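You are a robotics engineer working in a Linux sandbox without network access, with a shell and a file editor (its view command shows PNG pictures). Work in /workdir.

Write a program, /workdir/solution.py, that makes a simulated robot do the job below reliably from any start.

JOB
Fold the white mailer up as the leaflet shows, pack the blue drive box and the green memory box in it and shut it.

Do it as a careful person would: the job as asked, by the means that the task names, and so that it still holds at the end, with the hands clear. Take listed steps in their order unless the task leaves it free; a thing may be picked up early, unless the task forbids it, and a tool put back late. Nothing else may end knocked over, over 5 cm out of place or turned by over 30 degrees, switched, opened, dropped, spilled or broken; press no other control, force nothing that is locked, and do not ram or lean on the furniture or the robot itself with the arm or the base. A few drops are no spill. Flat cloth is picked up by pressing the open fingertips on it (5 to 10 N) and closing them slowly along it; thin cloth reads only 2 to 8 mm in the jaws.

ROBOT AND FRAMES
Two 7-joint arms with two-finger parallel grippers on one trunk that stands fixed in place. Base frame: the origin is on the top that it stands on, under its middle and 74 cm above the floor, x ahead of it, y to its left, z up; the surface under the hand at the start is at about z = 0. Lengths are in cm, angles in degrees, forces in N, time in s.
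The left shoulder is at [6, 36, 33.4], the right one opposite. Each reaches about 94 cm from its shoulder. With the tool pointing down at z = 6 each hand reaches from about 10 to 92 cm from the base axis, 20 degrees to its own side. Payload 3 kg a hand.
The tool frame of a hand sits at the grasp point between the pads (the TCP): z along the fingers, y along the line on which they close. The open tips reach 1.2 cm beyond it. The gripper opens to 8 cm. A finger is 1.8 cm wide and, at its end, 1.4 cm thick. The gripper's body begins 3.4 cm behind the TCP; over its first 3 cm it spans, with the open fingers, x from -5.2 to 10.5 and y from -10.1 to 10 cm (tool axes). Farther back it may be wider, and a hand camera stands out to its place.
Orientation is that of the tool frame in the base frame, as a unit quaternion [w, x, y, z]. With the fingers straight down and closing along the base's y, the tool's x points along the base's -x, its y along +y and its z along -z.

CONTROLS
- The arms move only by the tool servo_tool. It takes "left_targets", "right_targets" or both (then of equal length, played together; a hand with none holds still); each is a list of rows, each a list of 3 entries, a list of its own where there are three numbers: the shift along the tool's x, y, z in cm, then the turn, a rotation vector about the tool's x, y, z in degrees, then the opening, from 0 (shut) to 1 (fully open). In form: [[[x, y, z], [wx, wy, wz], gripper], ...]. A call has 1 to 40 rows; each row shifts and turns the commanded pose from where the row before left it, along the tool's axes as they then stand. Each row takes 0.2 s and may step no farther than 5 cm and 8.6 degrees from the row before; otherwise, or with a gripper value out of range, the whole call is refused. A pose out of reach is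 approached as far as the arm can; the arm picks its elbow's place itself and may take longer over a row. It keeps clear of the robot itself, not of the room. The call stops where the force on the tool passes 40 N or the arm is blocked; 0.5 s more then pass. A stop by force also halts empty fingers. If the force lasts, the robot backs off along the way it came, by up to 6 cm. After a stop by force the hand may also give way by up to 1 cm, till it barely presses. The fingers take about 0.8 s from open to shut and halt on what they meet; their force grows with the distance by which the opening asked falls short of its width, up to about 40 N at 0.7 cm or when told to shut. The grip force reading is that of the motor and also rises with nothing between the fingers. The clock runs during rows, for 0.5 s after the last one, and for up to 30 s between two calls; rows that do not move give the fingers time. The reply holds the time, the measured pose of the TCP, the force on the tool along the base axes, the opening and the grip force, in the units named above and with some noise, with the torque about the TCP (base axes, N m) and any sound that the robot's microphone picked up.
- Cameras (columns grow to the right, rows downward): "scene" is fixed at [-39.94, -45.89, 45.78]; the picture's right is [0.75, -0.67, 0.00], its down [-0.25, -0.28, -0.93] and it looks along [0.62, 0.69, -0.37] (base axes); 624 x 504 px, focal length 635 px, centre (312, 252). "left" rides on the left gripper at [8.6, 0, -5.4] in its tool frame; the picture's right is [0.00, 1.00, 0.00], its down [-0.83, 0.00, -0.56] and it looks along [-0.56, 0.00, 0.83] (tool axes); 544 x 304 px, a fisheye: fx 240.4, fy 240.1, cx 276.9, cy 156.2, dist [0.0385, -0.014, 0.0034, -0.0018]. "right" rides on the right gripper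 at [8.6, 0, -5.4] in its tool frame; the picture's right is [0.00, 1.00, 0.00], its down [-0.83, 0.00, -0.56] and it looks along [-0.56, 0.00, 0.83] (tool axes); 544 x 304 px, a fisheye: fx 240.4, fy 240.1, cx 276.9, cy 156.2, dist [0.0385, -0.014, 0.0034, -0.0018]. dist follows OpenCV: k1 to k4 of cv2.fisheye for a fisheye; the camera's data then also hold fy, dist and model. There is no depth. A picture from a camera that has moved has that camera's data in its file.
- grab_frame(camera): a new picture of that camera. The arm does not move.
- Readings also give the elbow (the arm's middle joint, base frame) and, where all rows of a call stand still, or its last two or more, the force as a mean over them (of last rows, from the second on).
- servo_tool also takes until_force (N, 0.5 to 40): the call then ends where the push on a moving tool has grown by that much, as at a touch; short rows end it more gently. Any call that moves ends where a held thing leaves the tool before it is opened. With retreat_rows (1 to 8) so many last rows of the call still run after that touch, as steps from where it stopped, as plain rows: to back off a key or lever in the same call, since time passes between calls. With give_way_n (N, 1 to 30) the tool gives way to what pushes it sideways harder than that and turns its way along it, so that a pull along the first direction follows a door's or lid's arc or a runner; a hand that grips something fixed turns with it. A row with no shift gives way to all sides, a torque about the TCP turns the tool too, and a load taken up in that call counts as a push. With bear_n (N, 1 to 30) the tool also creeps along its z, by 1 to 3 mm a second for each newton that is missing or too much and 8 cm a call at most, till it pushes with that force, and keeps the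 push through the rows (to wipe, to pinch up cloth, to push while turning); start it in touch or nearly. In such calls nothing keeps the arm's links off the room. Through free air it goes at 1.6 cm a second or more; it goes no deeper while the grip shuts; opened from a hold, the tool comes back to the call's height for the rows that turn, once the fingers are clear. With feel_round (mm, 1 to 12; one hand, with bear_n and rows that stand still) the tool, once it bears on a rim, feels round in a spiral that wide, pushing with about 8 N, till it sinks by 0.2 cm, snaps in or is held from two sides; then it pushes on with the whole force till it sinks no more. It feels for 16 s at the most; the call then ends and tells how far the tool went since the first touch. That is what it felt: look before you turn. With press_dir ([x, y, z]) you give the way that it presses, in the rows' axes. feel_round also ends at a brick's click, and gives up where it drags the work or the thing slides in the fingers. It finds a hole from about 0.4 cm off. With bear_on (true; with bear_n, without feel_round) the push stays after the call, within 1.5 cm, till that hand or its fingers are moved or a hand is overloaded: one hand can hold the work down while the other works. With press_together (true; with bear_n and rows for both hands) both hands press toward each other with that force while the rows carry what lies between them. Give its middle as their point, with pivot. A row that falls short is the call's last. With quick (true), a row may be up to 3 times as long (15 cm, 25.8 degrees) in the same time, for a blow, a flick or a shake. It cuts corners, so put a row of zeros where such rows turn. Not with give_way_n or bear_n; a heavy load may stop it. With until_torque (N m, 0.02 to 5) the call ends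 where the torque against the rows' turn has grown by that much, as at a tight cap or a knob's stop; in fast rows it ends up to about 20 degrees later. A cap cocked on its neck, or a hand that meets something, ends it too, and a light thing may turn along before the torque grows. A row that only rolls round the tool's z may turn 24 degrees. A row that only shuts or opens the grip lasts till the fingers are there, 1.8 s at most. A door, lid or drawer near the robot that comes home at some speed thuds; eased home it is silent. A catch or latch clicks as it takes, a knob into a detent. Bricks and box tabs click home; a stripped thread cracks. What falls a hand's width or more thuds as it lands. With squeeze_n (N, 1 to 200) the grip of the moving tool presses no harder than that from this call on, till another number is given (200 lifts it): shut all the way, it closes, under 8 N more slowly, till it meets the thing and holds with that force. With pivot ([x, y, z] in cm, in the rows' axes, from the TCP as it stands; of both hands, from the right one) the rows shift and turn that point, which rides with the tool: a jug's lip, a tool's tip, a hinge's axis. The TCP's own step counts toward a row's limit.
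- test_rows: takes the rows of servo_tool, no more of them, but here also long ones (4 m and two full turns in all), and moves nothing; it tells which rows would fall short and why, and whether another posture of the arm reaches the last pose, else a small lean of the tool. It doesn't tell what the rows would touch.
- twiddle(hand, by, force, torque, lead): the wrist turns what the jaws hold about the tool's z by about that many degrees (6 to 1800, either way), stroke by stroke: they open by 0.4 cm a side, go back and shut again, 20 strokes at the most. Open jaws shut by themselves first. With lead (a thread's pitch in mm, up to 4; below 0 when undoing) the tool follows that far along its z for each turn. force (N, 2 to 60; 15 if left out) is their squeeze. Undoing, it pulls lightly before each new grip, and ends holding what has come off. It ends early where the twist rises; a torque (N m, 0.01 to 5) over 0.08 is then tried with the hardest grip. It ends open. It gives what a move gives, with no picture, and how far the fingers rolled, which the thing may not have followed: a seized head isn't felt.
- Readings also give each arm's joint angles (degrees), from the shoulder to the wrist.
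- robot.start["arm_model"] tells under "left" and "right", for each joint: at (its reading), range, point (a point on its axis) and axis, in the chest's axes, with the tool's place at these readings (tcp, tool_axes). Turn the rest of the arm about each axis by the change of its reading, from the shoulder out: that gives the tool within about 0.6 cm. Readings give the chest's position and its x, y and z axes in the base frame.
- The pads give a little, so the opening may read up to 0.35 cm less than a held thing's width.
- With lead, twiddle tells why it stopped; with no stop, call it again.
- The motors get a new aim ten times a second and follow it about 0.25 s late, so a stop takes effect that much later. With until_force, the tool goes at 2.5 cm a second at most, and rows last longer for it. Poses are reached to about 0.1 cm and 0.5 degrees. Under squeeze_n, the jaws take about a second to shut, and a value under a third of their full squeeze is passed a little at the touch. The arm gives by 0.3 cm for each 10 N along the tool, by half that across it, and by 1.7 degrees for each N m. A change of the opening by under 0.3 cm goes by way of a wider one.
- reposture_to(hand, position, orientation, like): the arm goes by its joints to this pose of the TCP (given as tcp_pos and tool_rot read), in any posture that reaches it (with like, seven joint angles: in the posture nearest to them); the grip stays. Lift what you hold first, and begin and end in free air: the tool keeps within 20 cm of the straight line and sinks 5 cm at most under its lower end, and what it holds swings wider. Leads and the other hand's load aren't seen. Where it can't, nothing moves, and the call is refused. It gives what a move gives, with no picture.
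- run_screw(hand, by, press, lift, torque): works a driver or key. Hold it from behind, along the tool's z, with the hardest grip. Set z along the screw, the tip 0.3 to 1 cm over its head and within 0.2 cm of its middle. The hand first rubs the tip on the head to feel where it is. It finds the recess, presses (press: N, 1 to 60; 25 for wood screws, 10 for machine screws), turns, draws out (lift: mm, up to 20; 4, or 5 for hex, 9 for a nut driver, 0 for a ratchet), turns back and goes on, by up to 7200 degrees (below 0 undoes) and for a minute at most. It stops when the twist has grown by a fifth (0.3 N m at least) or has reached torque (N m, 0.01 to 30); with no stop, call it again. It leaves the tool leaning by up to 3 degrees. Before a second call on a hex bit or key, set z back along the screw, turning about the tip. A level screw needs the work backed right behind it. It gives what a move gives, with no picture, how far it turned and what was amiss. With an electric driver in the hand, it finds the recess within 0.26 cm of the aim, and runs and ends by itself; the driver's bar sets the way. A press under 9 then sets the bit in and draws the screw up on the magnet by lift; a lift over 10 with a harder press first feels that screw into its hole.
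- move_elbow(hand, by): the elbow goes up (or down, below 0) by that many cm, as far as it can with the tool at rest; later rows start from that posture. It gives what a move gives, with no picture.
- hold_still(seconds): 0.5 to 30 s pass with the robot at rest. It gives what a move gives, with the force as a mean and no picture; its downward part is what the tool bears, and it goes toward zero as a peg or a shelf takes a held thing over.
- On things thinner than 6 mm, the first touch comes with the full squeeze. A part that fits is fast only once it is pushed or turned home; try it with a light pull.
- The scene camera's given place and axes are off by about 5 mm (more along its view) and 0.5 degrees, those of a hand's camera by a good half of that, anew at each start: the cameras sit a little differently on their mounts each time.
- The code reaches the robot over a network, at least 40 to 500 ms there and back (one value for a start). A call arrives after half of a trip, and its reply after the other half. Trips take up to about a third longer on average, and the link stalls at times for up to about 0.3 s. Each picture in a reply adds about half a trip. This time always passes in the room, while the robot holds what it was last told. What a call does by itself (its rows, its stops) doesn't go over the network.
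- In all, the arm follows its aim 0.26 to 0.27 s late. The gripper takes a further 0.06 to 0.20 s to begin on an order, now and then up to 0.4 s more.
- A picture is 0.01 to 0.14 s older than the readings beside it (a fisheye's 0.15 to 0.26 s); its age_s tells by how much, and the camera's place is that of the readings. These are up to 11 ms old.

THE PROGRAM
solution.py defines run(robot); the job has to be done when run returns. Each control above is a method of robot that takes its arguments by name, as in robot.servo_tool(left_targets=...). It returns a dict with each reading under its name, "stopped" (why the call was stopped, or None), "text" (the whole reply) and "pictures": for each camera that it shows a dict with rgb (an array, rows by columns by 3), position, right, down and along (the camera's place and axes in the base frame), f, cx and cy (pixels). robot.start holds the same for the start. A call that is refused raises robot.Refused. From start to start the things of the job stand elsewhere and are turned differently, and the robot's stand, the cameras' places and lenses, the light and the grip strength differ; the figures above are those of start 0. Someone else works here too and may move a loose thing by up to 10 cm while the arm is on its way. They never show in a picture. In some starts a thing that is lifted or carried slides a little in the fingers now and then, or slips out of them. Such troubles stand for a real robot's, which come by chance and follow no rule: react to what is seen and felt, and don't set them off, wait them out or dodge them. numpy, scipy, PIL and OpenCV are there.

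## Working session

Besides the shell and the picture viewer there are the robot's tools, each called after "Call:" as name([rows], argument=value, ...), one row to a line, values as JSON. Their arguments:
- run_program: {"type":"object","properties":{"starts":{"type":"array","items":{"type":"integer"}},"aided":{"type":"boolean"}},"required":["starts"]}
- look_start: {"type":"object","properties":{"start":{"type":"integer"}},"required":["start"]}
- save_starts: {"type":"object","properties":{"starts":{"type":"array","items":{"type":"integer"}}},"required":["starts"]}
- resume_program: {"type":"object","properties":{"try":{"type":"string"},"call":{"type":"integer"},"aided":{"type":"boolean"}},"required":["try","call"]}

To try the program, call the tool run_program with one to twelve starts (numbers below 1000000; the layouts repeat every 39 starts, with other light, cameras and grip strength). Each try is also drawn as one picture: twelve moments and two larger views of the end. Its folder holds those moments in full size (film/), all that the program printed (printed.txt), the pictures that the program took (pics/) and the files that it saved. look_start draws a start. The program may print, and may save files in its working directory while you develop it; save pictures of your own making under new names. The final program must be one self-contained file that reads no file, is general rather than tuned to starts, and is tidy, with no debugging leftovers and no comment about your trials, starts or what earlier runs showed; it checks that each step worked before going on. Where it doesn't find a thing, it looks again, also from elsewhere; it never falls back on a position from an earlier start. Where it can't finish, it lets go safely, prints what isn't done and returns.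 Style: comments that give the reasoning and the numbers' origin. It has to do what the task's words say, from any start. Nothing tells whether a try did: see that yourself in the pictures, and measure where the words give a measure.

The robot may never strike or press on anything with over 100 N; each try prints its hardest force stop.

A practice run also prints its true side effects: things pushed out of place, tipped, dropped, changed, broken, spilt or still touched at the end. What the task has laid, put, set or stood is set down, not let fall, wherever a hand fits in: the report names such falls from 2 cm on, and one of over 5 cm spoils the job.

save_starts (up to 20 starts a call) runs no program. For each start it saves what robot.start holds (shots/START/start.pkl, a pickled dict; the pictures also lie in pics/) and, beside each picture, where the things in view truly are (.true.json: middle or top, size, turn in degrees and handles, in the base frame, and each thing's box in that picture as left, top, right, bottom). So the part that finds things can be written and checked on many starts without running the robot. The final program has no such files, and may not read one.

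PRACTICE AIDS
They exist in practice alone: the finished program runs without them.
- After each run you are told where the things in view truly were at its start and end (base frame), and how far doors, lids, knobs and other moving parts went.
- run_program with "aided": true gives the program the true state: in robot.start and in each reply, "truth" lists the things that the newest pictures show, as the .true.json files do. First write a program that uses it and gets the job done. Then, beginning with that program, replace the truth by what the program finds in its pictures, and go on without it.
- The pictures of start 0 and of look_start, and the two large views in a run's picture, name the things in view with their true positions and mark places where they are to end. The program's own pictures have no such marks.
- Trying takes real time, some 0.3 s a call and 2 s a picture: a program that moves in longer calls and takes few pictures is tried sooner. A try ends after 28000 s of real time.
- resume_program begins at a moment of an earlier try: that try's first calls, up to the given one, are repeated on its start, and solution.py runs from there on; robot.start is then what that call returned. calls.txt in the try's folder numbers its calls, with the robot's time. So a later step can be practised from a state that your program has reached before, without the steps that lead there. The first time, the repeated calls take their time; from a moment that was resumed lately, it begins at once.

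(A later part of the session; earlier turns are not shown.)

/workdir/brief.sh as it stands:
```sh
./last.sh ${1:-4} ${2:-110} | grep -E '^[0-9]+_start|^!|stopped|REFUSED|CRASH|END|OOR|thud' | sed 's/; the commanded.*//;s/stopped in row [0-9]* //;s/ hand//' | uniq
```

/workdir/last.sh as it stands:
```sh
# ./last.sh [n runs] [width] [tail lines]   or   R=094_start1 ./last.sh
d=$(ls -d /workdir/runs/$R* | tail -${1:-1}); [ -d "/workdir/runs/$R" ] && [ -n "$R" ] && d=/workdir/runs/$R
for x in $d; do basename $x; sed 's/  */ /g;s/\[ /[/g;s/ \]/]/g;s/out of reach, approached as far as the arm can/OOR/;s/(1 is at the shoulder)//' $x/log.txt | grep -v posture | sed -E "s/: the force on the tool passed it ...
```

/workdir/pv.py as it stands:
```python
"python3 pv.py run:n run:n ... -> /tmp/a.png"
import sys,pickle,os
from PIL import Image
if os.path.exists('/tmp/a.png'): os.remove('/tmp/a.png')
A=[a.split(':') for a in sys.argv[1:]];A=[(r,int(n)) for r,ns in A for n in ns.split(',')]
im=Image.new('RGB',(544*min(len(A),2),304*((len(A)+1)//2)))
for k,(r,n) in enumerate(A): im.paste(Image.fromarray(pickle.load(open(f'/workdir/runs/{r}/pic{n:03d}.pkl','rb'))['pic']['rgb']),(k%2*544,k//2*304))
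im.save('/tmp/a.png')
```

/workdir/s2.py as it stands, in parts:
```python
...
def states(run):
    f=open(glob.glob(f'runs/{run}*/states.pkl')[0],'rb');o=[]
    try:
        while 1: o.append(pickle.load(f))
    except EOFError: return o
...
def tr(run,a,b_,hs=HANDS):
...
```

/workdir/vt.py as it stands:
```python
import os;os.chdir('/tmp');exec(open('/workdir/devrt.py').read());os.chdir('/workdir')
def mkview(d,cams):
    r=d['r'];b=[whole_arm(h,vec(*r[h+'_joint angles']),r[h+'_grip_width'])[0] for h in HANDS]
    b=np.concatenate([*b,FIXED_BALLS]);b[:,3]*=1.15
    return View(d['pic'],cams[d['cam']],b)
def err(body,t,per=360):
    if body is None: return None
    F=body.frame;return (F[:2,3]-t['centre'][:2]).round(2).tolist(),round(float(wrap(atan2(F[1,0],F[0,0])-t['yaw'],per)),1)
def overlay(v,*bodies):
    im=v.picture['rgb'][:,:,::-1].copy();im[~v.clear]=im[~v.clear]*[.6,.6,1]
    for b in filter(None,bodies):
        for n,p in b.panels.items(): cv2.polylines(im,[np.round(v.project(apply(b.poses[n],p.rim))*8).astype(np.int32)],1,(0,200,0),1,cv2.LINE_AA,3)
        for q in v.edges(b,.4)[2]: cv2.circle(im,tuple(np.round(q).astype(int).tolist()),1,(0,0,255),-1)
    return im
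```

Call:
run_program(starts=[32,6,4,9,5,7,8,11], aided=true)

```text
start 32: the program ran to its end; ended at 857 s after 309 calls; force stops 4, the hardest at 65 N; side effects: none; picture: runs/098_start32/film.png
truly, at the start (base frame, cm): white mailer middle [19.7, 4.5, 0.2], turned 102.0 degrees; blue drive box middle [15.4, -24.5, 0.8], turned 125.0 degrees; white mailer inside top [19.4, 4.4, 0.3], turned 102.0 degrees; green memory box middle [0.0, 22.0, 0.8], turned -47.0 degrees; white mailer left front ear middle [30.0, -4.5, 0.2], turned to -0.0 degrees (shut 90.0, open 0.0); white mailer left inner wall middle [23.5, -13.4, 0.2], turned to 0.0 degrees (shut 90.0, open 0.0); white mailer left wall top middle [22.8, -10.3, 0.2], turned to 0.0 degrees (shut 90.0, open 0.0); white mailer left outer wall middle [22.1, -7.1, 0.2], turned to -0.0 degrees (shut 90.0, open 0.0); white mailer front wall middle [27.9, 6.2, 0.2], turned to 0.0 degrees (shut 90.0, open 0.0)
truly, at the end (base frame, cm): white mailer middle [33.2, -8.4, 0.2], turned 90.0 degrees; blue drive box middle [20.5, 62.9, 0.8], turned 180.0 degrees; white mailer inside top [32.8, -8.5, 0.3], turned 90.0 degrees; green memory box middle [31.0, 28.1, 0.8], turned -90.0 degrees; white mailer right inner wall middle [33.1, 3.2, 7.1], turned to 39.2 degrees (shut 90.0, open 0.0); white mailer lid middle [20.1, -8.5, 8.2], turned to -0.9 degrees (shut 90.0, open 0.0); white mailer right front ear middle [38.4, 0.4, 3.8], turned to 82.8 degrees (shut 90.0, open 0.0); white mailer front wall middle [40.4, -8.4, 2.5], turned to 53.1 degrees (shut 90.0, open 0.0); white mailer tuck flap middle [14.6, -8.6, 13.8], turned to -0.0 degrees (shut 90.0, open 0.0); white mailer left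 front ear middle [38.6, -17.9, 3.7], turned to 66.4 degrees (shut 90.0, open 0.0); white mailer right back ear middle [27.5, 0.2, 3.8], turned to 84.7 degrees (shut 90.0, open 0.0); white mailer right wall top middle [33.1, 4.9, 4.4], turned to 45.8 degrees (shut 90.0, open 0.0); white mailer left lid wing middle [20.1, -18.4, 8.2], turned to 0.0 degrees (shut 90.0, open 0.0); white mailer right lid wing middle [19.9, 1.3, 8.2], turned to -1.5 degrees (shut 90.0, open 0.0); white mailer left back ear middle [27.5, -18.0, 3.7], turned to 65.4 degrees (shut 90.0, open 0.0); white mailer back wall middle [25.8, -8.5, 2.3], turned to 46.6 degrees (shut 90.0, open 0.0)
truly, parts that move: white mailer left front ear turns from 90 (shut) to 0 (open) degrees: -0 at the start, -0 to 145.1 on the way, 66.4 at the end; white mailer left inner wall turns from 90 (shut) to 0 (open) degrees: 0 at the start, 0 to 0.9 on the way, 0.2 at the end; white mailer left wall top turns from 90 (shut) to 0 (open) degrees: 0 at the start, -0.8 to 0.1 on the way, -0.1 at the end; white mailer left outer wall turns from 90 (shut) to 0 (open) degrees: -0 at the start, -0.1 to 7.4 on the way, 0.5 at the end; white mailer front wall turns from 90 (shut) to 0 (open) degrees: 0 at the start, 0 to 91.6 on the way, 53.1 at the end; white mailer right outer wall turns from 90 (shut) to 0 (open) degrees: -0 at the start, -0 to 90.4 on the way, 41 at the end; white mailer right wall top turns from 90 (shut) to 0 (open) degrees: 0 at the start, 0 to 93.8 on the way, 45.8 at the end; white mailer right front ear turns from 90 (shut) to 0 (open) degrees: -0 at the start, -0 to 144.3 on the way, 82.8 at the end

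start 6: the program ran to its end; ended at 896 s after 334 calls; force stops 0; side effects: none; picture: runs/098_start6/film.png
truly, at the start (base frame, cm): white mailer middle [19.0, 1.6, 0.2], turned 76.0 degrees; blue drive box middle [25.8, -23.5, 0.8], turned -108.0 degrees; white mailer inside top [18.6, 1.7, 0.3], turned 76.0 degrees; green memory box middle [25.4, 30.7, 0.8], turned 142.0 degrees; white mailer left front ear middle [24.4, -10.9, 0.2], turned to -0.0 degrees (shut 90.0, open 0.0); white mailer front wall middle [27.1, -0.4, 0.2], turned to 0.0 degrees (shut 90.0, open 0.0); white mailer right front ear middle [29.6, 10.2, 0.2], turned to -0.0 degrees (shut 90.0, open 0.0)
truly, at the end (base frame, cm): white mailer middle [28.0, -9.4, 0.2], turned 61.0 degrees; blue drive box middle [27.5, -9.0, 2.7], turned -141.0 degrees; white mailer inside top [27.6, -9.2, 0.3], turned 61.0 degrees; green memory box middle [27.7, -9.5, 1.1], turned -29.0 degrees; white mailer left wall top middle [23.9, -16.9, 6.1], turned to 85.0 degrees (shut 90.0, open 0.0); white mailer left outer wall middle [23.7, -17.2, 3.1], turned to 89.5 degrees (shut 90.0, open 0.0); white mailer left lid wing middle [24.2, -16.2, 3.7], turned to 89.0 degrees (shut 90.0, open 0.0); white mailer left inner wall middle [24.0, -16.6, 3.2], turned to 94.2 degrees (shut 90.0, open 0.0)
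truly, parts that move: white mailer left front ear turns from 90 (shut) to 0 (open) degrees: -0 at the start, -0 to 144 on the way, 89.4 at the end; white mailer front wall turns from 90 (shut) to 0 (open) degrees: 0 at the start, 0 to 88.9 on the way, 84.3 at the end; white mailer right front ear turns from 90 (shut) to 0 (open) degrees: -0 at the start, -0 to 141 on the way, 89.4 at the end; white mailer right inner wall turns from 90 (shut) to 0 (open) degrees: 0 at the start, 0 to 101.2 on the way, 88.5 at the end; white mailer right wall top turns from 90 (shut) to 0 (open) degrees: 0 at the start, 0 to 92.3 on the way, 90.8 at the end; white mailer right outer wall turns from 90 (shut) to 0 (open) degrees: -0 at the start, -0 to 90.4 on the way, 89.5 at the end; white mailer right back ear turns from 90 (shut) to 0 (open) degrees: 0 at the start, 0 to 144.9 on the way, 89.5 at the end; white mailer right lid wing turns from 90 (shut) to 0 (open) degrees: 0 at the start, 0 to 163.3 on the way, 93.8 at the end

start 4: the program ran to its end; ended at 98 s after 49 calls; force stops 0; side effects: none; picture: runs/098_start4/film.png
truly, at the start (base frame, cm): white mailer middle [8.1, -15.8, 0.2], turned -90.0 degrees; blue drive box middle [23.2, 14.7, 0.8], turned 58.0 degrees; white mailer inside top [8.5, -15.8, 0.3], turned -90.0 degrees; green memory box middle [25.0, -37.7, 0.8], turned 111.0 degrees; mailer leaflet middle [52.1, -8.4, 13.3], turned -91.0 degrees; white mailer tuck flap middle [32.4, -15.9, 0.2], turned to -0.0 degrees (shut 90.0, open 0.0)
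truly, at the end (base frame, cm): white mailer middle [8.1, -15.8, 0.2], turned -90.0 degrees; blue drive box middle [36.0, 20.8, 0.8], turned -90.0 degrees; white mailer inside top [8.5, -15.8, 0.3], turned -90.0 degrees; green memory box middle [29.3, -35.4, 2.3], turned 118.0 degrees; white mailer left lid wing middle [24.7, -6.0, 0.2], turned to 0.0 degrees (shut 90.0, open 0.0); white mailer left back ear middle [16.3, -4.9, 0.2], turned to 0.0 degrees (shut 90.0, open 0.0); white mailer lid middle [24.6, -15.8, 0.2], turned to -0.0 degrees (shut 90.0, open 0.0); white mailer tuck flap middle [32.4, -15.9, 0.2], turned to -0.0 degrees (shut 90.0, open 0.0); white mailer back wall middle [16.4, -15.8, 0.2], turned to -0.0 degrees (shut 90.0, open 0.0); mailer leaflet middle [52.1, -8.4, 13.3], turned -91.0 degrees; white mailer left outer wall middle [8.1, -4.0, 0.2], turned to -0.0 degrees (shut 90.0, open 0.0); white mailer left wall top middle [8.1, -0.7, 0.2], turned to 0.0 degrees (shut 90.0, open 0.0); white mailer left inner wall middle [8.1, 2.6, 0.2], turned to 0.0 degrees (shut 90.0, open 0.0); white mailer right lid wing middle [24.6, -25.7, 0.2], turned to 0.0 degrees (shut 90.0, open 0.0); white mailer right back ear middle [16.2, -26.7, 0.2], turned to 0.0 degrees (shut 90.0, open 0.0); white mailer left front ear middle [-0.1, -4.9, 0.2], turned to -0.0 degrees (shut 90.0, open 0.0)
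truly, parts that move: white mailer tuck flap turns from 90 (shut) to 0 (open) degrees: -0 at the start, -0 to -0 on the way, -0 at the end; white mailer right lid wing turns from 90 (shut) to 0 (open) degrees: 0 at the start, 0 to 0 on the way, 0 at the end; white mailer right back ear turns from 90 (shut) to 0 (open) degrees: 0 at the start, 0 to 0 on the way, 0 at the end; white mailer right inner wall turns from 90 (shut) to 0 (open) degrees: 0 at the start, 0 to 0 on the way, 0 at the end; white mailer left inner wall turns from 90 (shut) to 0 (open) degrees: 0 at the start, 0 to 0 on the way, 0 at the end; white mailer left wall top turns from 90 (shut) to 0 (open) degrees: 0 at the start, 0 to 0 on the way, 0 at the end; white mailer left back ear turns from 90 (shut) to 0 (open) degrees: 0 at the start, 0 to 0 on the way, 0 at the end; white mailer left lid wing turns from 90 (shut) to 0 (open) degrees: 0 at the start, 0 to 0 on the way, 0 at the end

start 9: the program ran to its end; ended at 744 s after 282 calls; force stops 5, the hardest at 47 N; side effects: none; picture: runs/098_start9/film.png
truly, at the start (base frame, cm): white mailer middle [25.7, -4.4, 0.2], turned 88.0 degrees; blue drive box middle [28.4, -33.6, 0.8], turned 65.0 degrees; white mailer inside top [25.3, -4.4, 0.3], turned 88.0 degrees; green memory box middle [28.6, 28.8, 0.8], turned 47.0 degrees; white mailer left front ear middle [33.5, -15.6, 0.2], turned to -0.0 degrees (shut 90.0, open 0.0); white mailer right front ear middle [34.4, 6.1, 0.2], turned to -0.0 degrees (shut 90.0, open 0.0); white mailer left inner wall middle [25.0, -22.7, 0.2], turned to 0.0 degrees (shut 90.0, open 0.0)
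truly, at the end (base frame, cm): white mailer middle [30.4, -9.4, 0.2], turned 103.0 degrees; blue drive box middle [37.8, -39.0, 0.8], turned -179.0 degrees; white mailer inside top [30.1, -9.5, 0.3], turned 103.0 degrees; green memory box middle [37.7, 23.0, 0.8], turned 180.0 degrees; white mailer right inner wall middle [28.2, 0.3, 6.8], turned to 59.5 degrees (shut 90.0, open 0.0); white mailer left front ear middle [38.0, -17.4, 3.7], turned to 66.1 degrees (shut 90.0, open 0.0); white mailer front wall middle [37.6, -7.8, 2.4], turned to 49.8 degrees (shut 90.0, open 0.0); white mailer lid middle [17.8, -12.3, 8.3], turned to -0.3 degrees (shut 90.0, open 0.0); white mailer right front ear middle [33.8, 0.3, 3.8], turned to 83.2 degrees (shut 90.0, open 0.0); white mailer tuck flap middle [12.6, -13.5, 14.0], turned to -0.0 degrees (shut 90.0, open 0.0); white mailer left lid wing middle [20.0, -21.9, 8.4], turned to 1.3 degrees (shut 90.0, open 0.0); white mailer left back ear middle [26.9, -20.0, 3.7], turned to 64.8 degrees (shut 90.0, open 0.0); white mailer right back ear middle [23.1, -2.1, 3.8], turned to 83.8 degrees (shut 90.0, open 0.0); white mailer back wall middle [23.2, -11.1, 2.3], turned to 47.3 degrees (shut 90.0, open 0.0); white mailer right lid wing middle [15.5, -2.7, 8.3], turned to -1.2 degrees (shut 90.0, open 0.0); white mailer right outer wall middle [28.1, 1.0, 2.5], turned to 50.7 degrees (shut 90.0, open 0.0)
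truly, parts that move: white mailer left front ear turns from 90 (shut) to 0 (open) degrees: -0 at the start, -0 to 144.7 on the way, 66.1 at the end; white mailer right front ear turns from 90 (shut) to 0 (open) degrees: -0 at the start, -0 to 140.2 on the way, 83.2 at the end; white mailer left inner wall turns from 90 (shut) to 0 (open) degrees: 0 at the start, 0 to 0.7 on the way, 0.2 at the end; white mailer left wall top turns from 90 (shut) to 0 (open) degrees: 0 at the start, -0.7 to 0.1 on the way, 0.1 at the end; white mailer right inner wall turns from 90 (shut) to 0 (open) degrees: 0 at the start, 0 to 104 on the way, 59.5 at the end; white mailer right wall top turns from 90 (shut) to 0 (open) degrees: 0 at the start, 0 to 93.1 on the way, 40.3 at the end; white mailer right back ear turns from 90 (shut) to 0 (open) degrees: 0 at the start, 0 to 142.8 on the way, 83.8 at the end; white mailer right outer wall turns from 90 (shut) to 0 (open) degrees: -0 at the start, -0 to 90.4 on the way, 50.7 at the end

start 5: the program ran to its end; ended at 1156 s after 444 calls; force stops 0; side effects: none; picture: runs/098_start5/film.png
truly, at the start (base frame, cm): white mailer middle [13.9, -13.8, 0.2], turned -97.0 degrees; white mailer inside top [14.3, -13.8, 0.3], turned -97.0 degrees; green memory box middle [28.5, -46.8, 0.8], turned -138.0 degrees; mailer leaflet middle [50.7, -22.5, 13.3], turned -93.0 degrees; white mailer tuck flap middle [38.1, -16.7, 0.2], turned to -0.0 degrees (shut 90.0, open 0.0); white mailer left lid wing middle [31.6, -6.0, 0.2], turned to 0.0 degrees (shut 90.0, open 0.0); white mailer lid middle [30.4, -15.7, 0.2], turned to -0.0 degrees (shut 90.0, open 0.0); white mailer right lid wing middle [29.3, -25.5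, 0.2], turned to 0.0 degrees (shut 90.0, open 0.0)
truly, at the end (base frame, cm): white mailer middle [27.7, -9.9, 0.2], turned 60.0 degrees; blue drive box middle [27.4, -9.2, 2.7], turned -141.0 degrees; white mailer inside top [27.3, -9.7, 0.3], turned 60.0 degrees; green memory box middle [27.2, -9.5, 1.1], turned 150.0 degrees; mailer leaflet middle [50.7, -22.5, 13.3], turned -93.0 degrees; white mailer left wall top middle [23.5, -17.3, 6.1], turned to 84.1 degrees (shut 90.0, open 0.0); white mailer left outer wall middle [23.3, -17.6, 3.1], turned to 89.5 degrees (shut 90.0, open 0.0); white mailer left lid wing middle [23.9, -16.6, 3.8], turned to 89.9 degrees (shut 90.0, open 0.0); white mailer left inner wall middle [23.7, -17.0, 3.2], turned to 95.2 degrees (shut 90.0, open 0.0)
truly, parts that move: white mailer tuck flap turns from 90 (shut) to 0 (open) degrees: -0 at the start, -0 to 101.9 on the way, 89.4 at the end; white mailer left lid wing turns from 90 (shut) to 0 (open) degrees: 0 at the start, -1 to 157.2 on the way, 89.9 at the end; white mailer lid turns from 90 (shut) to 0 (open) degrees: -0 at the start, -2.3 to 89.9 on the way, 89.8 at the end; white mailer right lid wing turns from 90 (shut) to 0 (open) degrees: 0 at the start, 0 to 155.6 on the way, 89.3 at the end; white mailer right back ear turns from 90 (shut) to 0 (open) degrees: 0 at the start, 0 to 145.3 on the way, 89.5 at the end; white mailer right inner wall turns from 90 (shut) to 0 (open) degrees: 0 at the start, 0 to 107.9 on the way, 90.6 at the end; white mailer right wall top turns from 90 (shut) to 0 (open) degrees: 0 at the start, 0 to 96.5 on the way, 88.7 at the end; white mailer right outer wall turns from 90 (shut) to 0 (open) degrees: -0 at the start, -0 to 90.5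 on the way, 89.5 at the end

start 7: the program ran to its end; ended at 891 s after 327 calls; force stops 0; side effects: none; picture: runs/098_start7/film.png
truly, at the start (base frame, cm): white mailer middle [24.1, 0.5, 0.2], turned 78.0 degrees; blue drive box middle [31.8, -32.2, 0.8], turned -137.0 degrees; white mailer inside top [23.7, 0.6, 0.3], turned 78.0 degrees; green memory box middle [26.2, 37.4, 0.8], turned 153.0 degrees; white mailer right front ear middle [34.5, 9.4, 0.2], turned to -0.0 degrees (shut 90.0, open 0.0); white mailer left front ear middle [29.8, -11.8, 0.2], turned to -0.0 degrees (shut 90.0, open 0.0); white mailer right inner wall middle [28.1, 18.4, 0.2], turned to 0.0 degrees (shut 90.0, open 0.0); white mailer right wall top middle [27.4, 15.3, 0.2], turned to 0.0 degrees (shut 90.0, open 0.0); white mailer front wall middle [32.2, -1.2, 0.2], turned to 0.0 degrees (shut 90.0, open 0.0); white mailer right outer wall middle [26.7, 12.1, 0.2], turned to -0.0 degrees (shut 90.0, open 0.0); white mailer left wall top middle [20.9, -14.2, 0.2], turned to 0.0 degrees (shut 90.0, open 0.0); white mailer left outer wall middle [21.6, -11.0, 0.2], turned to -0.0 degrees (shut 90.0, open 0.0); white mailer left inner wall middle [20.2, -17.3, 0.2], turned to 0.0 degrees (shut 90.0, open 0.0); white mailer right back ear middle [18.4, 12.9, 0.2], turned to 0.0 degrees (shut 90.0, open 0.0)
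truly, at the end (base frame, cm): white mailer middle [28.1, -9.6, 0.2], turned 60.0 degrees; blue drive box middle [27.7, -9.1, 2.7], turned -142.0 degrees; white mailer inside top [27.7, -9.4, 0.3], turned 60.0 degrees; green memory box middle [27.8, -9.5, 1.1], turned 150.0 degrees; white mailer left wall top middle [23.9, -17.0, 6.1], turned to 84.3 degrees (shut 90.0, open 0.0); white mailer left lid wing middle [24.3, -16.3, 3.9], turned to 89.2 degrees (shut 90.0, open 0.0); white mailer left outer wall middle [23.7, -17.3, 3.1], turned to 89.5 degrees (shut 90.0, open 0.0); white mailer left inner wall middle [24.1, -16.7, 3.2], turned to 95.0 degrees (shut 90.0, open 0.0)
truly, parts that move: white mailer right front ear turns from 90 (shut) to 0 (open) degrees: -0 at the start, -0 to 142.3 on the way, 89.4 at the end; white mailer left front ear turns from 90 (shut) to 0 (open) degrees: -0 at the start, -0 to 141.9 on the way, 89.4 at the end; white mailer right inner wall turns from 90 (shut) to 0 (open) degrees: 0 at the start, 0 to 102.3 on the way, 90.6 at the end; white mailer right wall top turns from 90 (shut) to 0 (open) degrees: 0 at the start, 0 to 91.8 on the way, 88.7 at the end; white mailer front wall turns from 90 (shut) to 0 (open) degrees: 0 at the start, 0 to 87.1 on the way, 83.8 at the end; white mailer right outer wall turns from 90 (shut) to 0 (open) degrees: -0 at the start, -0 to 90.4 on the way, 89.5 at the end; white mailer left wall top turns from 90 (shut) to 0 (open) degrees: 0 at the start, -0.8 to 90.1 on the way, 84.3 at the end; white mailer left outer wall turns from 90 (shut) to 0 (open) degrees: -0 at the start, -0 to 90.5 on the way, 89.5 at the end

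start 8: the program ran to its end; ended at 276 s after 133 calls; force stops 0; side effects: none; picture: runs/098_start8/film.png
truly, at the start (base frame, cm): white mailer middle [8.9, -17.5, 0.2], turned -74.0 degrees; blue drive box middle [20.0, 11.1, 0.8], turned -78.0 degrees; white mailer inside top [9.3, -17.3, 0.3], turned -74.0 degrees; green memory box middle [34.5, -42.1, 0.8], turned -82.0 degrees; mailer leaflet middle [48.9, -5.1, 13.3], turned -70.0 degrees; mug middle [63.0, -65.0, 4.8], turned -50.0 degrees; insulating tape middle [66.0, -51.0, 1.0], turned -90.0 degrees; white mailer right lid wing middle [27.5, -22.4, 0.2], turned to 0.0 degrees (shut 90.0, open 0.0); white mailer right inner wall middle [13.8, -35.1, 0.2], turned to 0.0 degrees (shut 90.0, open 0.0); white mailer right back ear middle [19.7, -25.7, 0.2], turned to 0.0 degrees (shut 90.0, open 0.0); white mailer right wall top middle [13.0, -32.0, 0.2], turned to 0.0 degrees (shut 90.0, open 0.0); white mailer tuck flap middle [32.3, -10.9, 0.2], turned to -0.0 degrees (shut 90.0, open 0.0); white mailer right outer wall middle [12.1, -28.8, 0.2], turned to -0.0 degrees (shut 90.0, open 0.0)
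truly, at the end (base frame, cm): white mailer middle [8.7, -20.5, 0.2], turned -89.0 degrees; blue drive box middle [40.7, 25.3, 0.8], turned -44.0 degrees; white mailer inside top [9.1, -20.5, 0.3], turned -89.0 degrees; green memory box middle [34.5, -42.1, 0.8], turned -82.0 degrees; white mailer lid middle [25.2, -20.2, 0.2], turned to 0.0 degrees (shut 90.0, open 0.0); white mailer back wall middle [17.0, -20.3, 0.2], turned to 0.0 degrees (shut 90.0, open 0.0); white mailer left lid wing middle [25.1, -10.3, 0.2], turned to 0.0 degrees (shut 90.0, open 0.0); white mailer right lid wing middle [25.4, -30.0, 0.2], turned to 0.0 degrees (shut 90.0, open 0.0); white mailer left back ear middle [16.7, -9.5, 0.2], turned to 0.0 degrees (shut 90.0, open 0.0); white mailer right back ear middle [17.1, -31.2, 0.2], turned to 0.0 degrees (shut 90.0, open 0.0); white mailer tuck flap middle [33.0, -20.0, 0.2], turned to -0.0 degrees (shut 90.0, open 0.0); white mailer left outer wall middle [8.4, -8.7, 0.2], turned to 0.0 degrees (shut 90.0, open 0.0); white mailer right outer wall middle [8.9, -32.3, 0.2], turned to 0.0 degrees (shut 90.0, open 0.0); white mailer left wall top middle [8.4, -5.4, 0.2], turned to -0.0 degrees (shut 90.0, open 0.0); white mailer right wall top middle [8.9, -35.6, 0.2], turned to -0.0 degrees (shut 90.0, open 0.0); white mailer front wall middle [0.3, -20.6, 0.2], turned to 0.0 degrees (shut 90.0, open 0.0)
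truly, parts that move: white mailer right lid wing turns from 90 (shut) to 0 (open) degrees: 0 at the start, 0 to 0 on the way, 0 at the end; white mailer right inner wall turns from 90 (shut) to 0 (open) degrees: 0 at the start, 0 to 0 on the way, -0 at the end; white mailer right back ear turns from 90 (shut) to 0 (open) degrees: 0 at the start, 0 to 0 on the way, 0 at the end; white mailer right wall top turns from 90 (shut) to 0 (open) degrees: 0 at the start, 0 to 0 on the way, -0 at the end; white mailer tuck flap turns from 90 (shut) to 0 (open) degrees: -0 at the start, -0 to -0 on the way, -0 at the end; white mailer right outer wall turns from 90 (shut) to 0 (open) degrees: -0 at the start, -0 to -0 on the way, 0 at the end; white mailer left lid wing turns from 90 (shut) to 0 (open) degrees: 0 at the start, 0 to 0 on the way, 0 at the end; white mailer left back ear turns from 90 (shut) to 0 (open) degrees: 0 at the start, 0 to 0 on the way, 0 at the end

start 11: the program ran to its end; ended at 655 s after 259 calls; force stops 0; side effects: none; picture: runs/098_start11/film.png
truly, at the start (base frame, cm): white mailer middle [24.7, -1.2, 0.2], turned 86.0 degrees; blue drive box middle [24.8, -34.0, 0.8], turned 127.0 degrees; white mailer inside top [24.3, -1.2, 0.3], turned 86.0 degrees; green memory box middle [7.3, 20.3, 0.8], turned -56.0 degrees; white mailer right front ear middle [33.7, 9.0, 0.2], turned to -0.0 degrees (shut 90.0, open 0.0); white mailer left front ear middle [32.0, -12.7, 0.2], turned to -0.0 degrees (shut 90.0, open 0.0); white mailer right inner wall middle [26.1, 17.1, 0.2], turned to 0.0 degrees (shut 90.0, open 0.0); white mailer left inner wall middle [23.3, -19.5, 0.2], turned to 0.0 degrees (shut 90.0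, open 0.0); white mailer right wall top middle [25.9, 13.8, 0.2], turned to 0.0 degrees (shut 90.0, open 0.0); white mailer front wall middle [33.0, -1.9, 0.2], turned to 0.0 degrees (shut 90.0, open 0.0); white mailer left wall top middle [23.5, -16.2, 0.2], turned to 0.0 degrees (shut 90.0, open 0.0); white mailer right outer wall middle [25.6, 10.6, 0.2], turned to -0.0 degrees (shut 90.0, open 0.0)
truly, at the end (base frame, cm): white mailer middle [31.7, -12.3, 1.5], turned 100.0 degrees; blue drive box middle [34.3, -50.9, 0.8], turned -180.0 degrees; white mailer inside top [31.3, -12.4, 1.6], turned 100.0 degrees; green memory box middle [36.0, 26.9, 0.8], turned -90.0 degrees; white mailer right front ear middle [36.6, -2.5, 6.3], turned to 81.4 degrees (shut 90.0, open 0.0); white mailer front wall middle [39.4, -11.0, 4.3], turned to 15.9 degrees (shut 90.0, open 0.0); white mailer right inner wall middle [28.4, 0.5, 5.6], turned to 60.5 degrees (shut 90.0, open 0.0); white mailer left front ear middle [39.8, -20.5, 6.2], turned to 66.4 degrees (shut 90.0, open 0.0); white mailer right outer wall middle [29.6, -0.8, 2.1], turned to 12.6 degrees (shut 90.0, open 0.0); white mailer right back ear middle [22.3, -4.6, 2.5], turned to 72.8 degrees (shut 90.0, open 0.0); white mailer back wall middle [23.6, -13.7, 0.2], turned to 15.1 degrees (shut 90.0, open 0.0); white mailer left back ear middle [25.4, -23.0, 2.4], turned to 66.0 degrees (shut 90.0, open 0.0); white mailer left outer wall middle [33.7, -24.0, 1.5], turned to 0.0 degrees (shut 90.0, open 0.0); white mailer left wall top middle [34.3, -27.2, 1.5], turned to -0.0 degrees (shut 90.0, open 0.0); white mailer lid middle [15.6, -15.1, 0.2], turned to -1.0 degrees (shut 90.0, open 0.0); white mailer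 left inner wall middle [34.8, -30.4, 1.6], turned to 0.2 degrees (shut 90.0, open 0.0)
truly, parts that move: white mailer right front ear turns from 90 (shut) to 0 (open) degrees: -0 at the start, -0 to 143.4 on the way, 81.4 at the end; white mailer left front ear turns from 90 (shut) to 0 (open) degrees: -0 at the start, -0 to 144.5 on the way, 66.4 at the end; white mailer right inner wall turns from 90 (shut) to 0 (open) degrees: 0 at the start, 0 to 103.5 on the way, 60.5 at the end; white mailer left inner wall turns from 90 (shut) to 0 (open) degrees: 0 at the start, 0 to 0.7 on the way, 0.2 at the end; white mailer right wall top turns from 90 (shut) to 0 (open) degrees: 0 at the start, 0 to 94.8 on the way, 52.6 at the end; white mailer front wall turns from 90 (shut) to 0 (open) degrees: 0 at the start, -0.1 to 88 on the way, 15.9 at the end; white mailer left wall top turns from 90 (shut) to 0 (open) degrees: 0 at the start, -0.6 to 0 on the way, -0 at the end; white mailer right outer wall turns from 90 (shut) to 0 (open) degrees: -0 at the start, -0 to 89.6 on the way, 12.6 at the end
```

```bash
cd /workdir; for s in 32 9 11; do R=098_start$s ./last.sh 1 170 | sed -n '1p;/ ro[12][0-9]/,$p' | sed 's/; the commanded.*//' | head -16; done; R=098_start4 ./last.sh 1 170; R=098_start8 ./last.sh 1 150; for s in 5 6 7; do R=098_start$s ./brief.sh 1; done
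```

```text
098_start32
205 t593 L2.1 see [27. -9.9 111.4] ro26 | F42 ro21 rt6
210 t608 L2.9 see [27.4 -10.1 102.2] | true [0.1 0.3 -0.2] F42 ro21 rt6
227 t662 L2.2 see [26.5 -9.7 99.6] F81 B83 ro91 rt89 ri90 | rt70 ri106
! again 227 rolling a side over
 240>> stopped in row 2 (left hand) at 40 N
248 t714 L2.7 r12:-0.39 see [25.5 -9.2 104.6] F22 B61 ro54 | true [-0.2 -1. -2.6] F50 rt44 rfe71 ri59 B47 lbe75
! again 248 rolling a side over
 263>> stopped in row 9 (left hand) at 65 N
! 263 rolling a side over: stopped in row 9 (left hand) at 65 N (the reading
271 t776 L1.9 r20:1.20 r20:0.33 see [21.8 -8.3 111.4] F49 B48 ro38 rt84 | ro43 rt52 rfe73 ri35 lbe66
! again 271 rolling a side over
278 t801 L2.9 see [32.6 -8.1 96.7] | true [-0.5 0.1 -1.7] ro31 rt45 rfe66 ri29 lbe66
 289>> stopped in row 10 (left hand) at 40 N
 291>> stopped in row 18 (left hand) at 48 N
! 291 rolling a side over: stopped in row 18 (left hand) at 48 N (the readin
098_start9
165 t464 L2.9 see [31.9 -9.8 110.2] ro26 | rt8 ro21
188 t523 L2.8 l22:0.42 see [31.3 -9.8 111.2] B55 ro52 rt88 ri89 | true [-0.1 -0.5 -1.2] ri58 rt50 B48 F51
! again 188 rolling a side over
 197>> stopped in row 24 (left hand) at 46 N
! 197 rolling a side over: stopped in row 24 (left hand) at 46 N (the readin
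205 t568 L1.9 see [31.4 -9.8 111.6] F52 B48 ro47 | lfe67 ri59 rt50 lbe65
! again 205 rolling a side over
213 t585 L2.4 see [31.9 -10.3 100.8] | lfe67 ri58 rt49 lbe65
 225>> stopped in row 26 (left hand) at 46 N
! 225 rolling a side over: stopped in row 26 (left hand) at 46 N (the readin
233 t632 L2.2 r12:0.38 see [31.8 -9.9 101.7] ro44 | lfe66 ri61 rt32 ro50 lbe65
! again 233 rolling a side over
 241>> stopped in row 20 (right hand) at 40 N
 244>> stopped in row 28 (left hand) at 46 N
! 244 rolling a side over: stopped in row 28 (left hand) at 46 N (the readin
098_start11
155 t413 L2.7 see [29.8 -9.7 99.8] ro26 | rt4 ro23
176 t472 L2.8 see [29. -9.6 102.2] F23 B59 ro53 rt90 ri90 | true [-0.1 -0.8 -2.2] lfe78 ri58 rt50 F51 B48 lbe78
! again 176 rolling a side over
 189>> stopped in row 28 (right hand): the held thing left the tool
! 197 rolling a side over: the left hand met nothing where it should
208 t542 L2.5 r20:1.16 see [31.5 -6.9 55.4] F19 B17 ro46 rt78 | lfe66 ri60 rt53 F15 lbe70
! again 208 rolling a side over
219 t571 L3.0 see [32. -10. 100.] | true [-5.9 1. -12.] lfe66 ri52 rt43 ro16 rbe65 lbe70
! 219 moving the mailer: the mailer does not look as it should
225 t581 see [32.2 -15.4 88.2] F37 B3 L-5 rfe79 rbe68 ro27 rt-3 ri84 lfe51 lbe70 lo3 lt3 li4 | true [-0.6 0.2 -0.2] lfe66 ri52 rt43 F16 ro16 B19 L-1
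237 t613 L3.0 see [31.6 -12.2 98.6] F41 B12 T-3 rfe87 rbe76 ro15 rt92 lfe64 lt-3 | true [-0.4 -0.1 -0.6] rfe81 ri80 rt63 F16 ro10
! 246 rolling a side over: the right hand met nothing where it should
255 t650 L2.3 see [31.6 -11.9 99.9] ro23 rt44 | true [-0.4 -0.1 0.1] rfe81 ri60 rt53 F16 ro13 B15
! again 255 rolling a side over
! 255 rolling a side over: there is no room for it anywhere
098_start4
18 found [8. -16. -90.] [23. 15. -122.] [25. -38. -69.]
18 <transfer blue L1.4 tilt15 [23. 15. -122.] [36. 21. 90.]
28 <transfer green R2.6 tilt42 [25. -38. -69.] [41. -36. -135.]
! 33 setting the green box aside: the box is not in the jaws
CRASH Unfinished('finding the green box') [('clear_zone', 56), ('attempt', 71), ('attempt', 43), ('<lambda>', 59), ('search_box', 160)]
098_start8
18 found [9. -17. -74.] [20. 11. 102.] [34. -42. -83.]
18 <transfer blue L1.3 tilt0 [20. 11. 102.] [41. 25. 135.]
38 t80 L1.4 L3.0 see [8.7 -20. -87.8] | true [0.3 -0. -0.2] 
48 t104 L1.7 see [8.6 -20.2 -89.] | true [0.3 0.1 -0.] 
60 t127 L1.9 see [8.6 -20.2 -89.2] | true [0.3 0.1 0.2] 
70 t148 L1.9 see [8.6 -20.2 -89.1] | true [0.3 0.1 0.1] 
80 t169 L1.9 see [8.6 -20.2 -89.1] | true [0.3 0.1 0.1] 
90 t190 L1.9 see [8.6 -20.2 -89.2] | true [0.3 0.1 0.2] 
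100 t211 L2.0 see [8.6 -20.1 -89.] | true [0.4 0.1 0.] 
110 t231 L1.9 see [8.6 -20.1 -89.2] | true [0.4 0.1 0.2] 
122 t254 L1.9 see [8.7 -20.2 -89.2] | true [0.3 0. 0.2] 
133 t276 L1.9 see [8.7 -20.2 -89.1] | true [0.3 0. 0.1] 
CRASH Unfinished('moving the mailer') [('step', 114), ('make_fold', 105), ('make_room', 102), ('attempt', 71), ('attempt', 52)]
098_start5
 207>> (left): the held thing left the tool
! again 247 lifting a side
 322>> (right): the held thing left the tool
! 323 packing the green box: the box is not in the jaws
END T89 lw90 L90 rw89 ri91 rt89 ro90 li95 lt84 lo90 B91 F84
098_start6
END F84 ri88 rt91 ro90 rw94 B91 L90 lo90 T89 lt85 li94 lw89
098_start7
END ri91 rt89 F84 ro90 lt84 lo90 li95 rw90 B91 L88 T90 lw89
```

```bash
cd /workdir && grep -h -m1 click runs/098_start[567]/log.txt runs/095_start[02]/log.txt; cat > t2.py <<'E'
from s2 import *
for s in(32,9,11,5,6,7): print(s,[max(r[h+'_grip_force'] for r in states(f'098_start{s}')) for h in HANDS],end=' ')
print();tr('098_start32',215,222);print();tr('098_start9',171,180);print();tr('098_start11',160,168);print();tr('098_start7',170,190,['left'])
E
python3 t2.py
```

```text
  209>> heard: click, click
  185>> heard: click, click
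  183>> heard: click, click
  184>> heard: click, click
  209>> heard: click, click
32 [27.9, 27.0] 9 [21.5, 21.2] 11 [20.6, 20.8] 5 [37.9, 37.1] 6 [30.6, 30.2] 7 [33.8, 33.5] 
215 l[23.9 -0.3 8.3] F[ 1 -1 1] w4.8/0 r[-7.7 0.1 5.3] F[-1 1 22] w0.2/0 
216 l[ 7.7 -0.3 5.4] F[1 0 1] w5.0/0 r[-7.7 0.2 5.3] F[-2 2 22] w0.2/0 
217 l[ 8.4 -0.3 2.5] F[-1 0 6] w1.4/9 r[-7.7 0.1 5.3] F[-1 2 22] w0.2/0 
218 l[ 8.5 -0.4 1.8] F[ 4 1 13] w1.2/7 r[-7.7 0.1 5.3] F[-2 2 22] w0.2/0 
219 l[ 8.5 -0.4 1.8] F[ 8 0 24] w1.2/8 r[-7.7 0.1 5.3] F[-2 1 23] w0.2/0 
220 l[ 8.4 -0.4 1.8] F[ 7 1 23] w1.4/3 r[-7.7 0.1 5.3] F[-2 2 22] w0.1/0 
221 l[ 8.6 -0.3 8.2] F[0 0 0] w2.9/0 r[-7.7 0.1 5.3] F[-1 2 22] w0.1/0 
222 l[ 8.5 -0.3 8.1] F[1 0 0] w2.9/0 r[-7.7 0. 5.7] F[-1 1 3] w0.3/0 

171 l[23.8 -0.3 8.3] F[0 0 0] w0.0/16 r[-7.6 0. 5.3] F[-2 -1 20] w0.0/0 
172 l[ 7.6 -0.2 5.6] F[ 0 -1 1] w5.0/0 r[-7.5 -0. 5.2] F[ 1 -1 20] w0.0/0 
173 l[ 8.3 -0.4 2.6] F[-5 0 2] w1.5/11 r[-7.6 -0. 5.2] F[ 0 -1 19] w0.0/0 
174 l[ 8.3 -0.4 2.1] F[ 0 1 16] w1.5/10 r[-7.6 -0. 5.2] F[ 0 0 18] w0.0/0 
175 l[ 8.3 -0.4 1.9] F[ 0 1 14] w1.4/8 r[-7.6 -0. 5.2] F[-1 0 19] w0.0/0 
176 l[ 8.3 -0.4 1.8] F[ 6 2 26] w1.4/10 r[-7.6 -0. 5.2] F[-1 -1 19] w0.0/0 
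177 l[ 8.3 -0.4 1.8] F[ 4 -1 22] w1.3/4 r[-7.6 -0. 5.2] F[-1 0 20] w0.0/0 
178 l[ 8.6 -0.2 7.9] F[ 0 0 -1] w3.0/0 r[-7.6 -0. 5.2] F[-1 0 19] w0.0/0 
179 l[ 8.6 -0.2 7.9] F[1 0 0] w3.0/0 r[-7.6 -0.1 5.7] F[0 1 4] w0.3/0 
180 l[ 8.6 -0.2 7.9] F[ 0 -1 0] w3.0/0 r[-7.6 0.9 10.2] F[0 1 0] w8.0/0 

160 l[23.8 -0.3 8.2] F[0 1 0] w0.0/13 r[-7.8 1.5 7.7] F[-1 1 11] w8.0/0 
161 l[23.8 -0.3 8.2] F[0 1 0] w0.0/13 r[-7.7 -0.7 6.9] F[-3 -2 20] w7.9/0 
162 l[23.8 -0.3 8.2] F[0 1 1] w0.0/13 r[-7.7 0. 5.3] F[-2 1 16] w0.1/0 
163 l[23.8 -0.3 8.2] F[0 0 0] w0.0/13 r[-7.7 0. 5.3] F[-1 2 18] w0.1/0 
164 l[ 7.9 -0.5 5.4] F[1 1 3] w5.0/0 r[-7.6 0. 5.2] F[ 0 0 16] w0.0/0 
165 l[ 8.3 -0.4 2.6] F[-5 1 3] w1.6/11 r[-7.7 0. 5.2] F[ 0 -1 17] w0.0/0 
166 l[ 8.4 -0.4 1.8] F[ 1 -1 12] w1.4/8 r[-7.7 0. 5.2] F[-1 -1 18] w0.0/0 
167 l[ 8.4 -0.4 1.8] F[ 4 0 22] w1.4/9 r[-7.7 0. 5.2] F[-2 -1 17] w0.0/0 
168 l[ 8.4 -0.4 1.8] F[ 2 1 20] w1.3/6 r[-7.7 0. 5.2] F[-3 0 17] w0.0/0 

170 l[23.3 -0.3 10.9] F[0 0 0] w0.0/26 
171 l[23.3 -0.3 10.9] F[ 0 -1 0] w0.0/26 
172 l[23.3 -0.3 10.9] F[0 0 0] w0.0/26 
173 l[-3.4 1.6 26.7] F[ 0 0 -1] w0.0/26 
175 l[23.8 -0.2 8.2] F[ 1 -1 1] w0.0/26 
176 l[23.8 -0.2 8.2] F[-1 1 0] w0.0/25 
177 l[23.8 -0.2 8.2] F[-1 -1 1] w0.0/26 
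178 l[23.8 -0.2 8.2] F[0 0 0] w0.0/25 
179 l[23.8 -0.2 8.2] F[1 0 0] w0.0/26 
180 l[23.8 -0.2 8.2] F[1 1 0] w0.0/26 
181 l[ 7.6 -0.5 5.6] F[ 0 -1 1] w5.0/0 
182 l[ 8.4 -0.3 2.4] F[-1 1 0] w1.2/0 
183 l[ 8.4 -0.4 2.2] F[ 9 4 23] w0.9/17 
184 l[ 8.3 -0.4 1.6] F[-1 -1 7] w1.2/0 
185 l[ 8.3 -0.4 1.6] F[ 4 2 19] w1.3/0 
186 l[ 8.3 -0.4 1.6] F[ 2 3 22] w1.3/1 
187 l[ 8.4 -0.3 8. ] F[0 0 0] w3.0/0 
188 l[ 8.4 -0.3 8. ] F[0 0 1] w3.0/0 
189 l[ 8.4 -0.3 8. ] F[ 1 -1 0] w3.0/0 
190 l[ 8.4 -0.3 8. ] F[0 0 0] w3.0/0 
```

```bash
cd /workdir && cat > t2.py <<'E'
from s2 import *
tr('098_start4',29,34,['right']);print();tr('098_start8',28,58,['left'])
E
python3 t2.py; ls runs/098_start4/pic*.pkl | xargs -n1 basename | tr '\n' ' '; python3 pv.py 098_start4:32,37 098_start8:38,60; grep -m6 see runs/089_start8/log.txt | cut -c1-120
```

```text
29 
30 
31 r[23.5 17.6 8.6] F[-1 0 1] w8.0/0 
33 r[23.4 17.7 4.7] F[1 1 0] w0.0/17 
34 r[23.4 17.7 4.6] F[0 0 1] w1.5/0 

28 l[-31.9 42.4 8.5] F[ 0 -1 0] w5.2/0 
30 l[-40.1 28. 4.5] F[1 0 1] w5.2/0 
31 l[-22.6 12.2 8.8] F[-1 0 0] w5.2/0 
32 l[-14.7 17.5 4.2] F[0 1 0] w5.2/0 
33 l[-14.8 17.4 0.2] F[-1 1 4] w0.0/34 
34 l[-6.2 20.3 4. ] F[ 0 0 -1] w0.0/35 
35 l[-35.4 23.2 16.4] F[0 0 0] w0.0/35 
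36 
37 
39 
40 l[-32.6 25.3 24.6] F[0 0 0] w0.0/35 
41 l[-0.9 24.4 4.1] F[0 0 0] w0.0/35 
42 l[-1. 24.3 0.1] F[-1 1 2] w0.0/35 
43 l[-1. 24.3 0.1] F[-3 -2 5] w0.0/35 
44 l[ 1.2 24.1 4. ] F[0 0 0] w0.0/34 
45 
46 
47 
49 
50 
51 
52 l[-0.2 24.4 4.1] F[0 0 0] w0.0/35 
53 l[-0.3 24.4 0.2] F[1 1 2] w0.0/35 
54 l[-0.3 24.4 0.2] F[-1 0 2] w0.0/35 
55 l[-0.3 24.3 0.2] F[-2 0 4] w0.0/35 
56 l[ 1.2 24.2 3.9] F[0 0 0] w0.0/34 
57 
58 
pic006.pkl pic008.pkl pic011.pkl pic013.pkl pic015.pkl pic018.pkl pic022.pkl pic028.pkl pic032.pkl pic037.pkl pic039.pkl pic041.pkl pic043.pkl pic045.pkl pic047.pkl pic049.pkl 321 t781 see [21.4  0.4 91.6]  | true [-0.  -0.1 -0.6] 
370 t881 right 2.5 right 1.2 right 1.3 right 2.7 see [21.4  0.5 91.6]  | true [-0.1 -0.1 -0.6] lfe89
384 t909 left 1.9 see [21.6  0.3 91.3]  | true [-0.  -0.1 -0.3] lfe89 rfe89
392 t926 left 1.6 see [ 20.8  14.  117.2]  | true [-0.  -0.2 -0.2] lfe89 rfe89
418 t981 right 2.0 l10:-0.59 see [ 20.5  14.  117.6] F82 B88 lw87 | true [-0.2 -0.4 -0.6] B84 lfe89 rfe89
```

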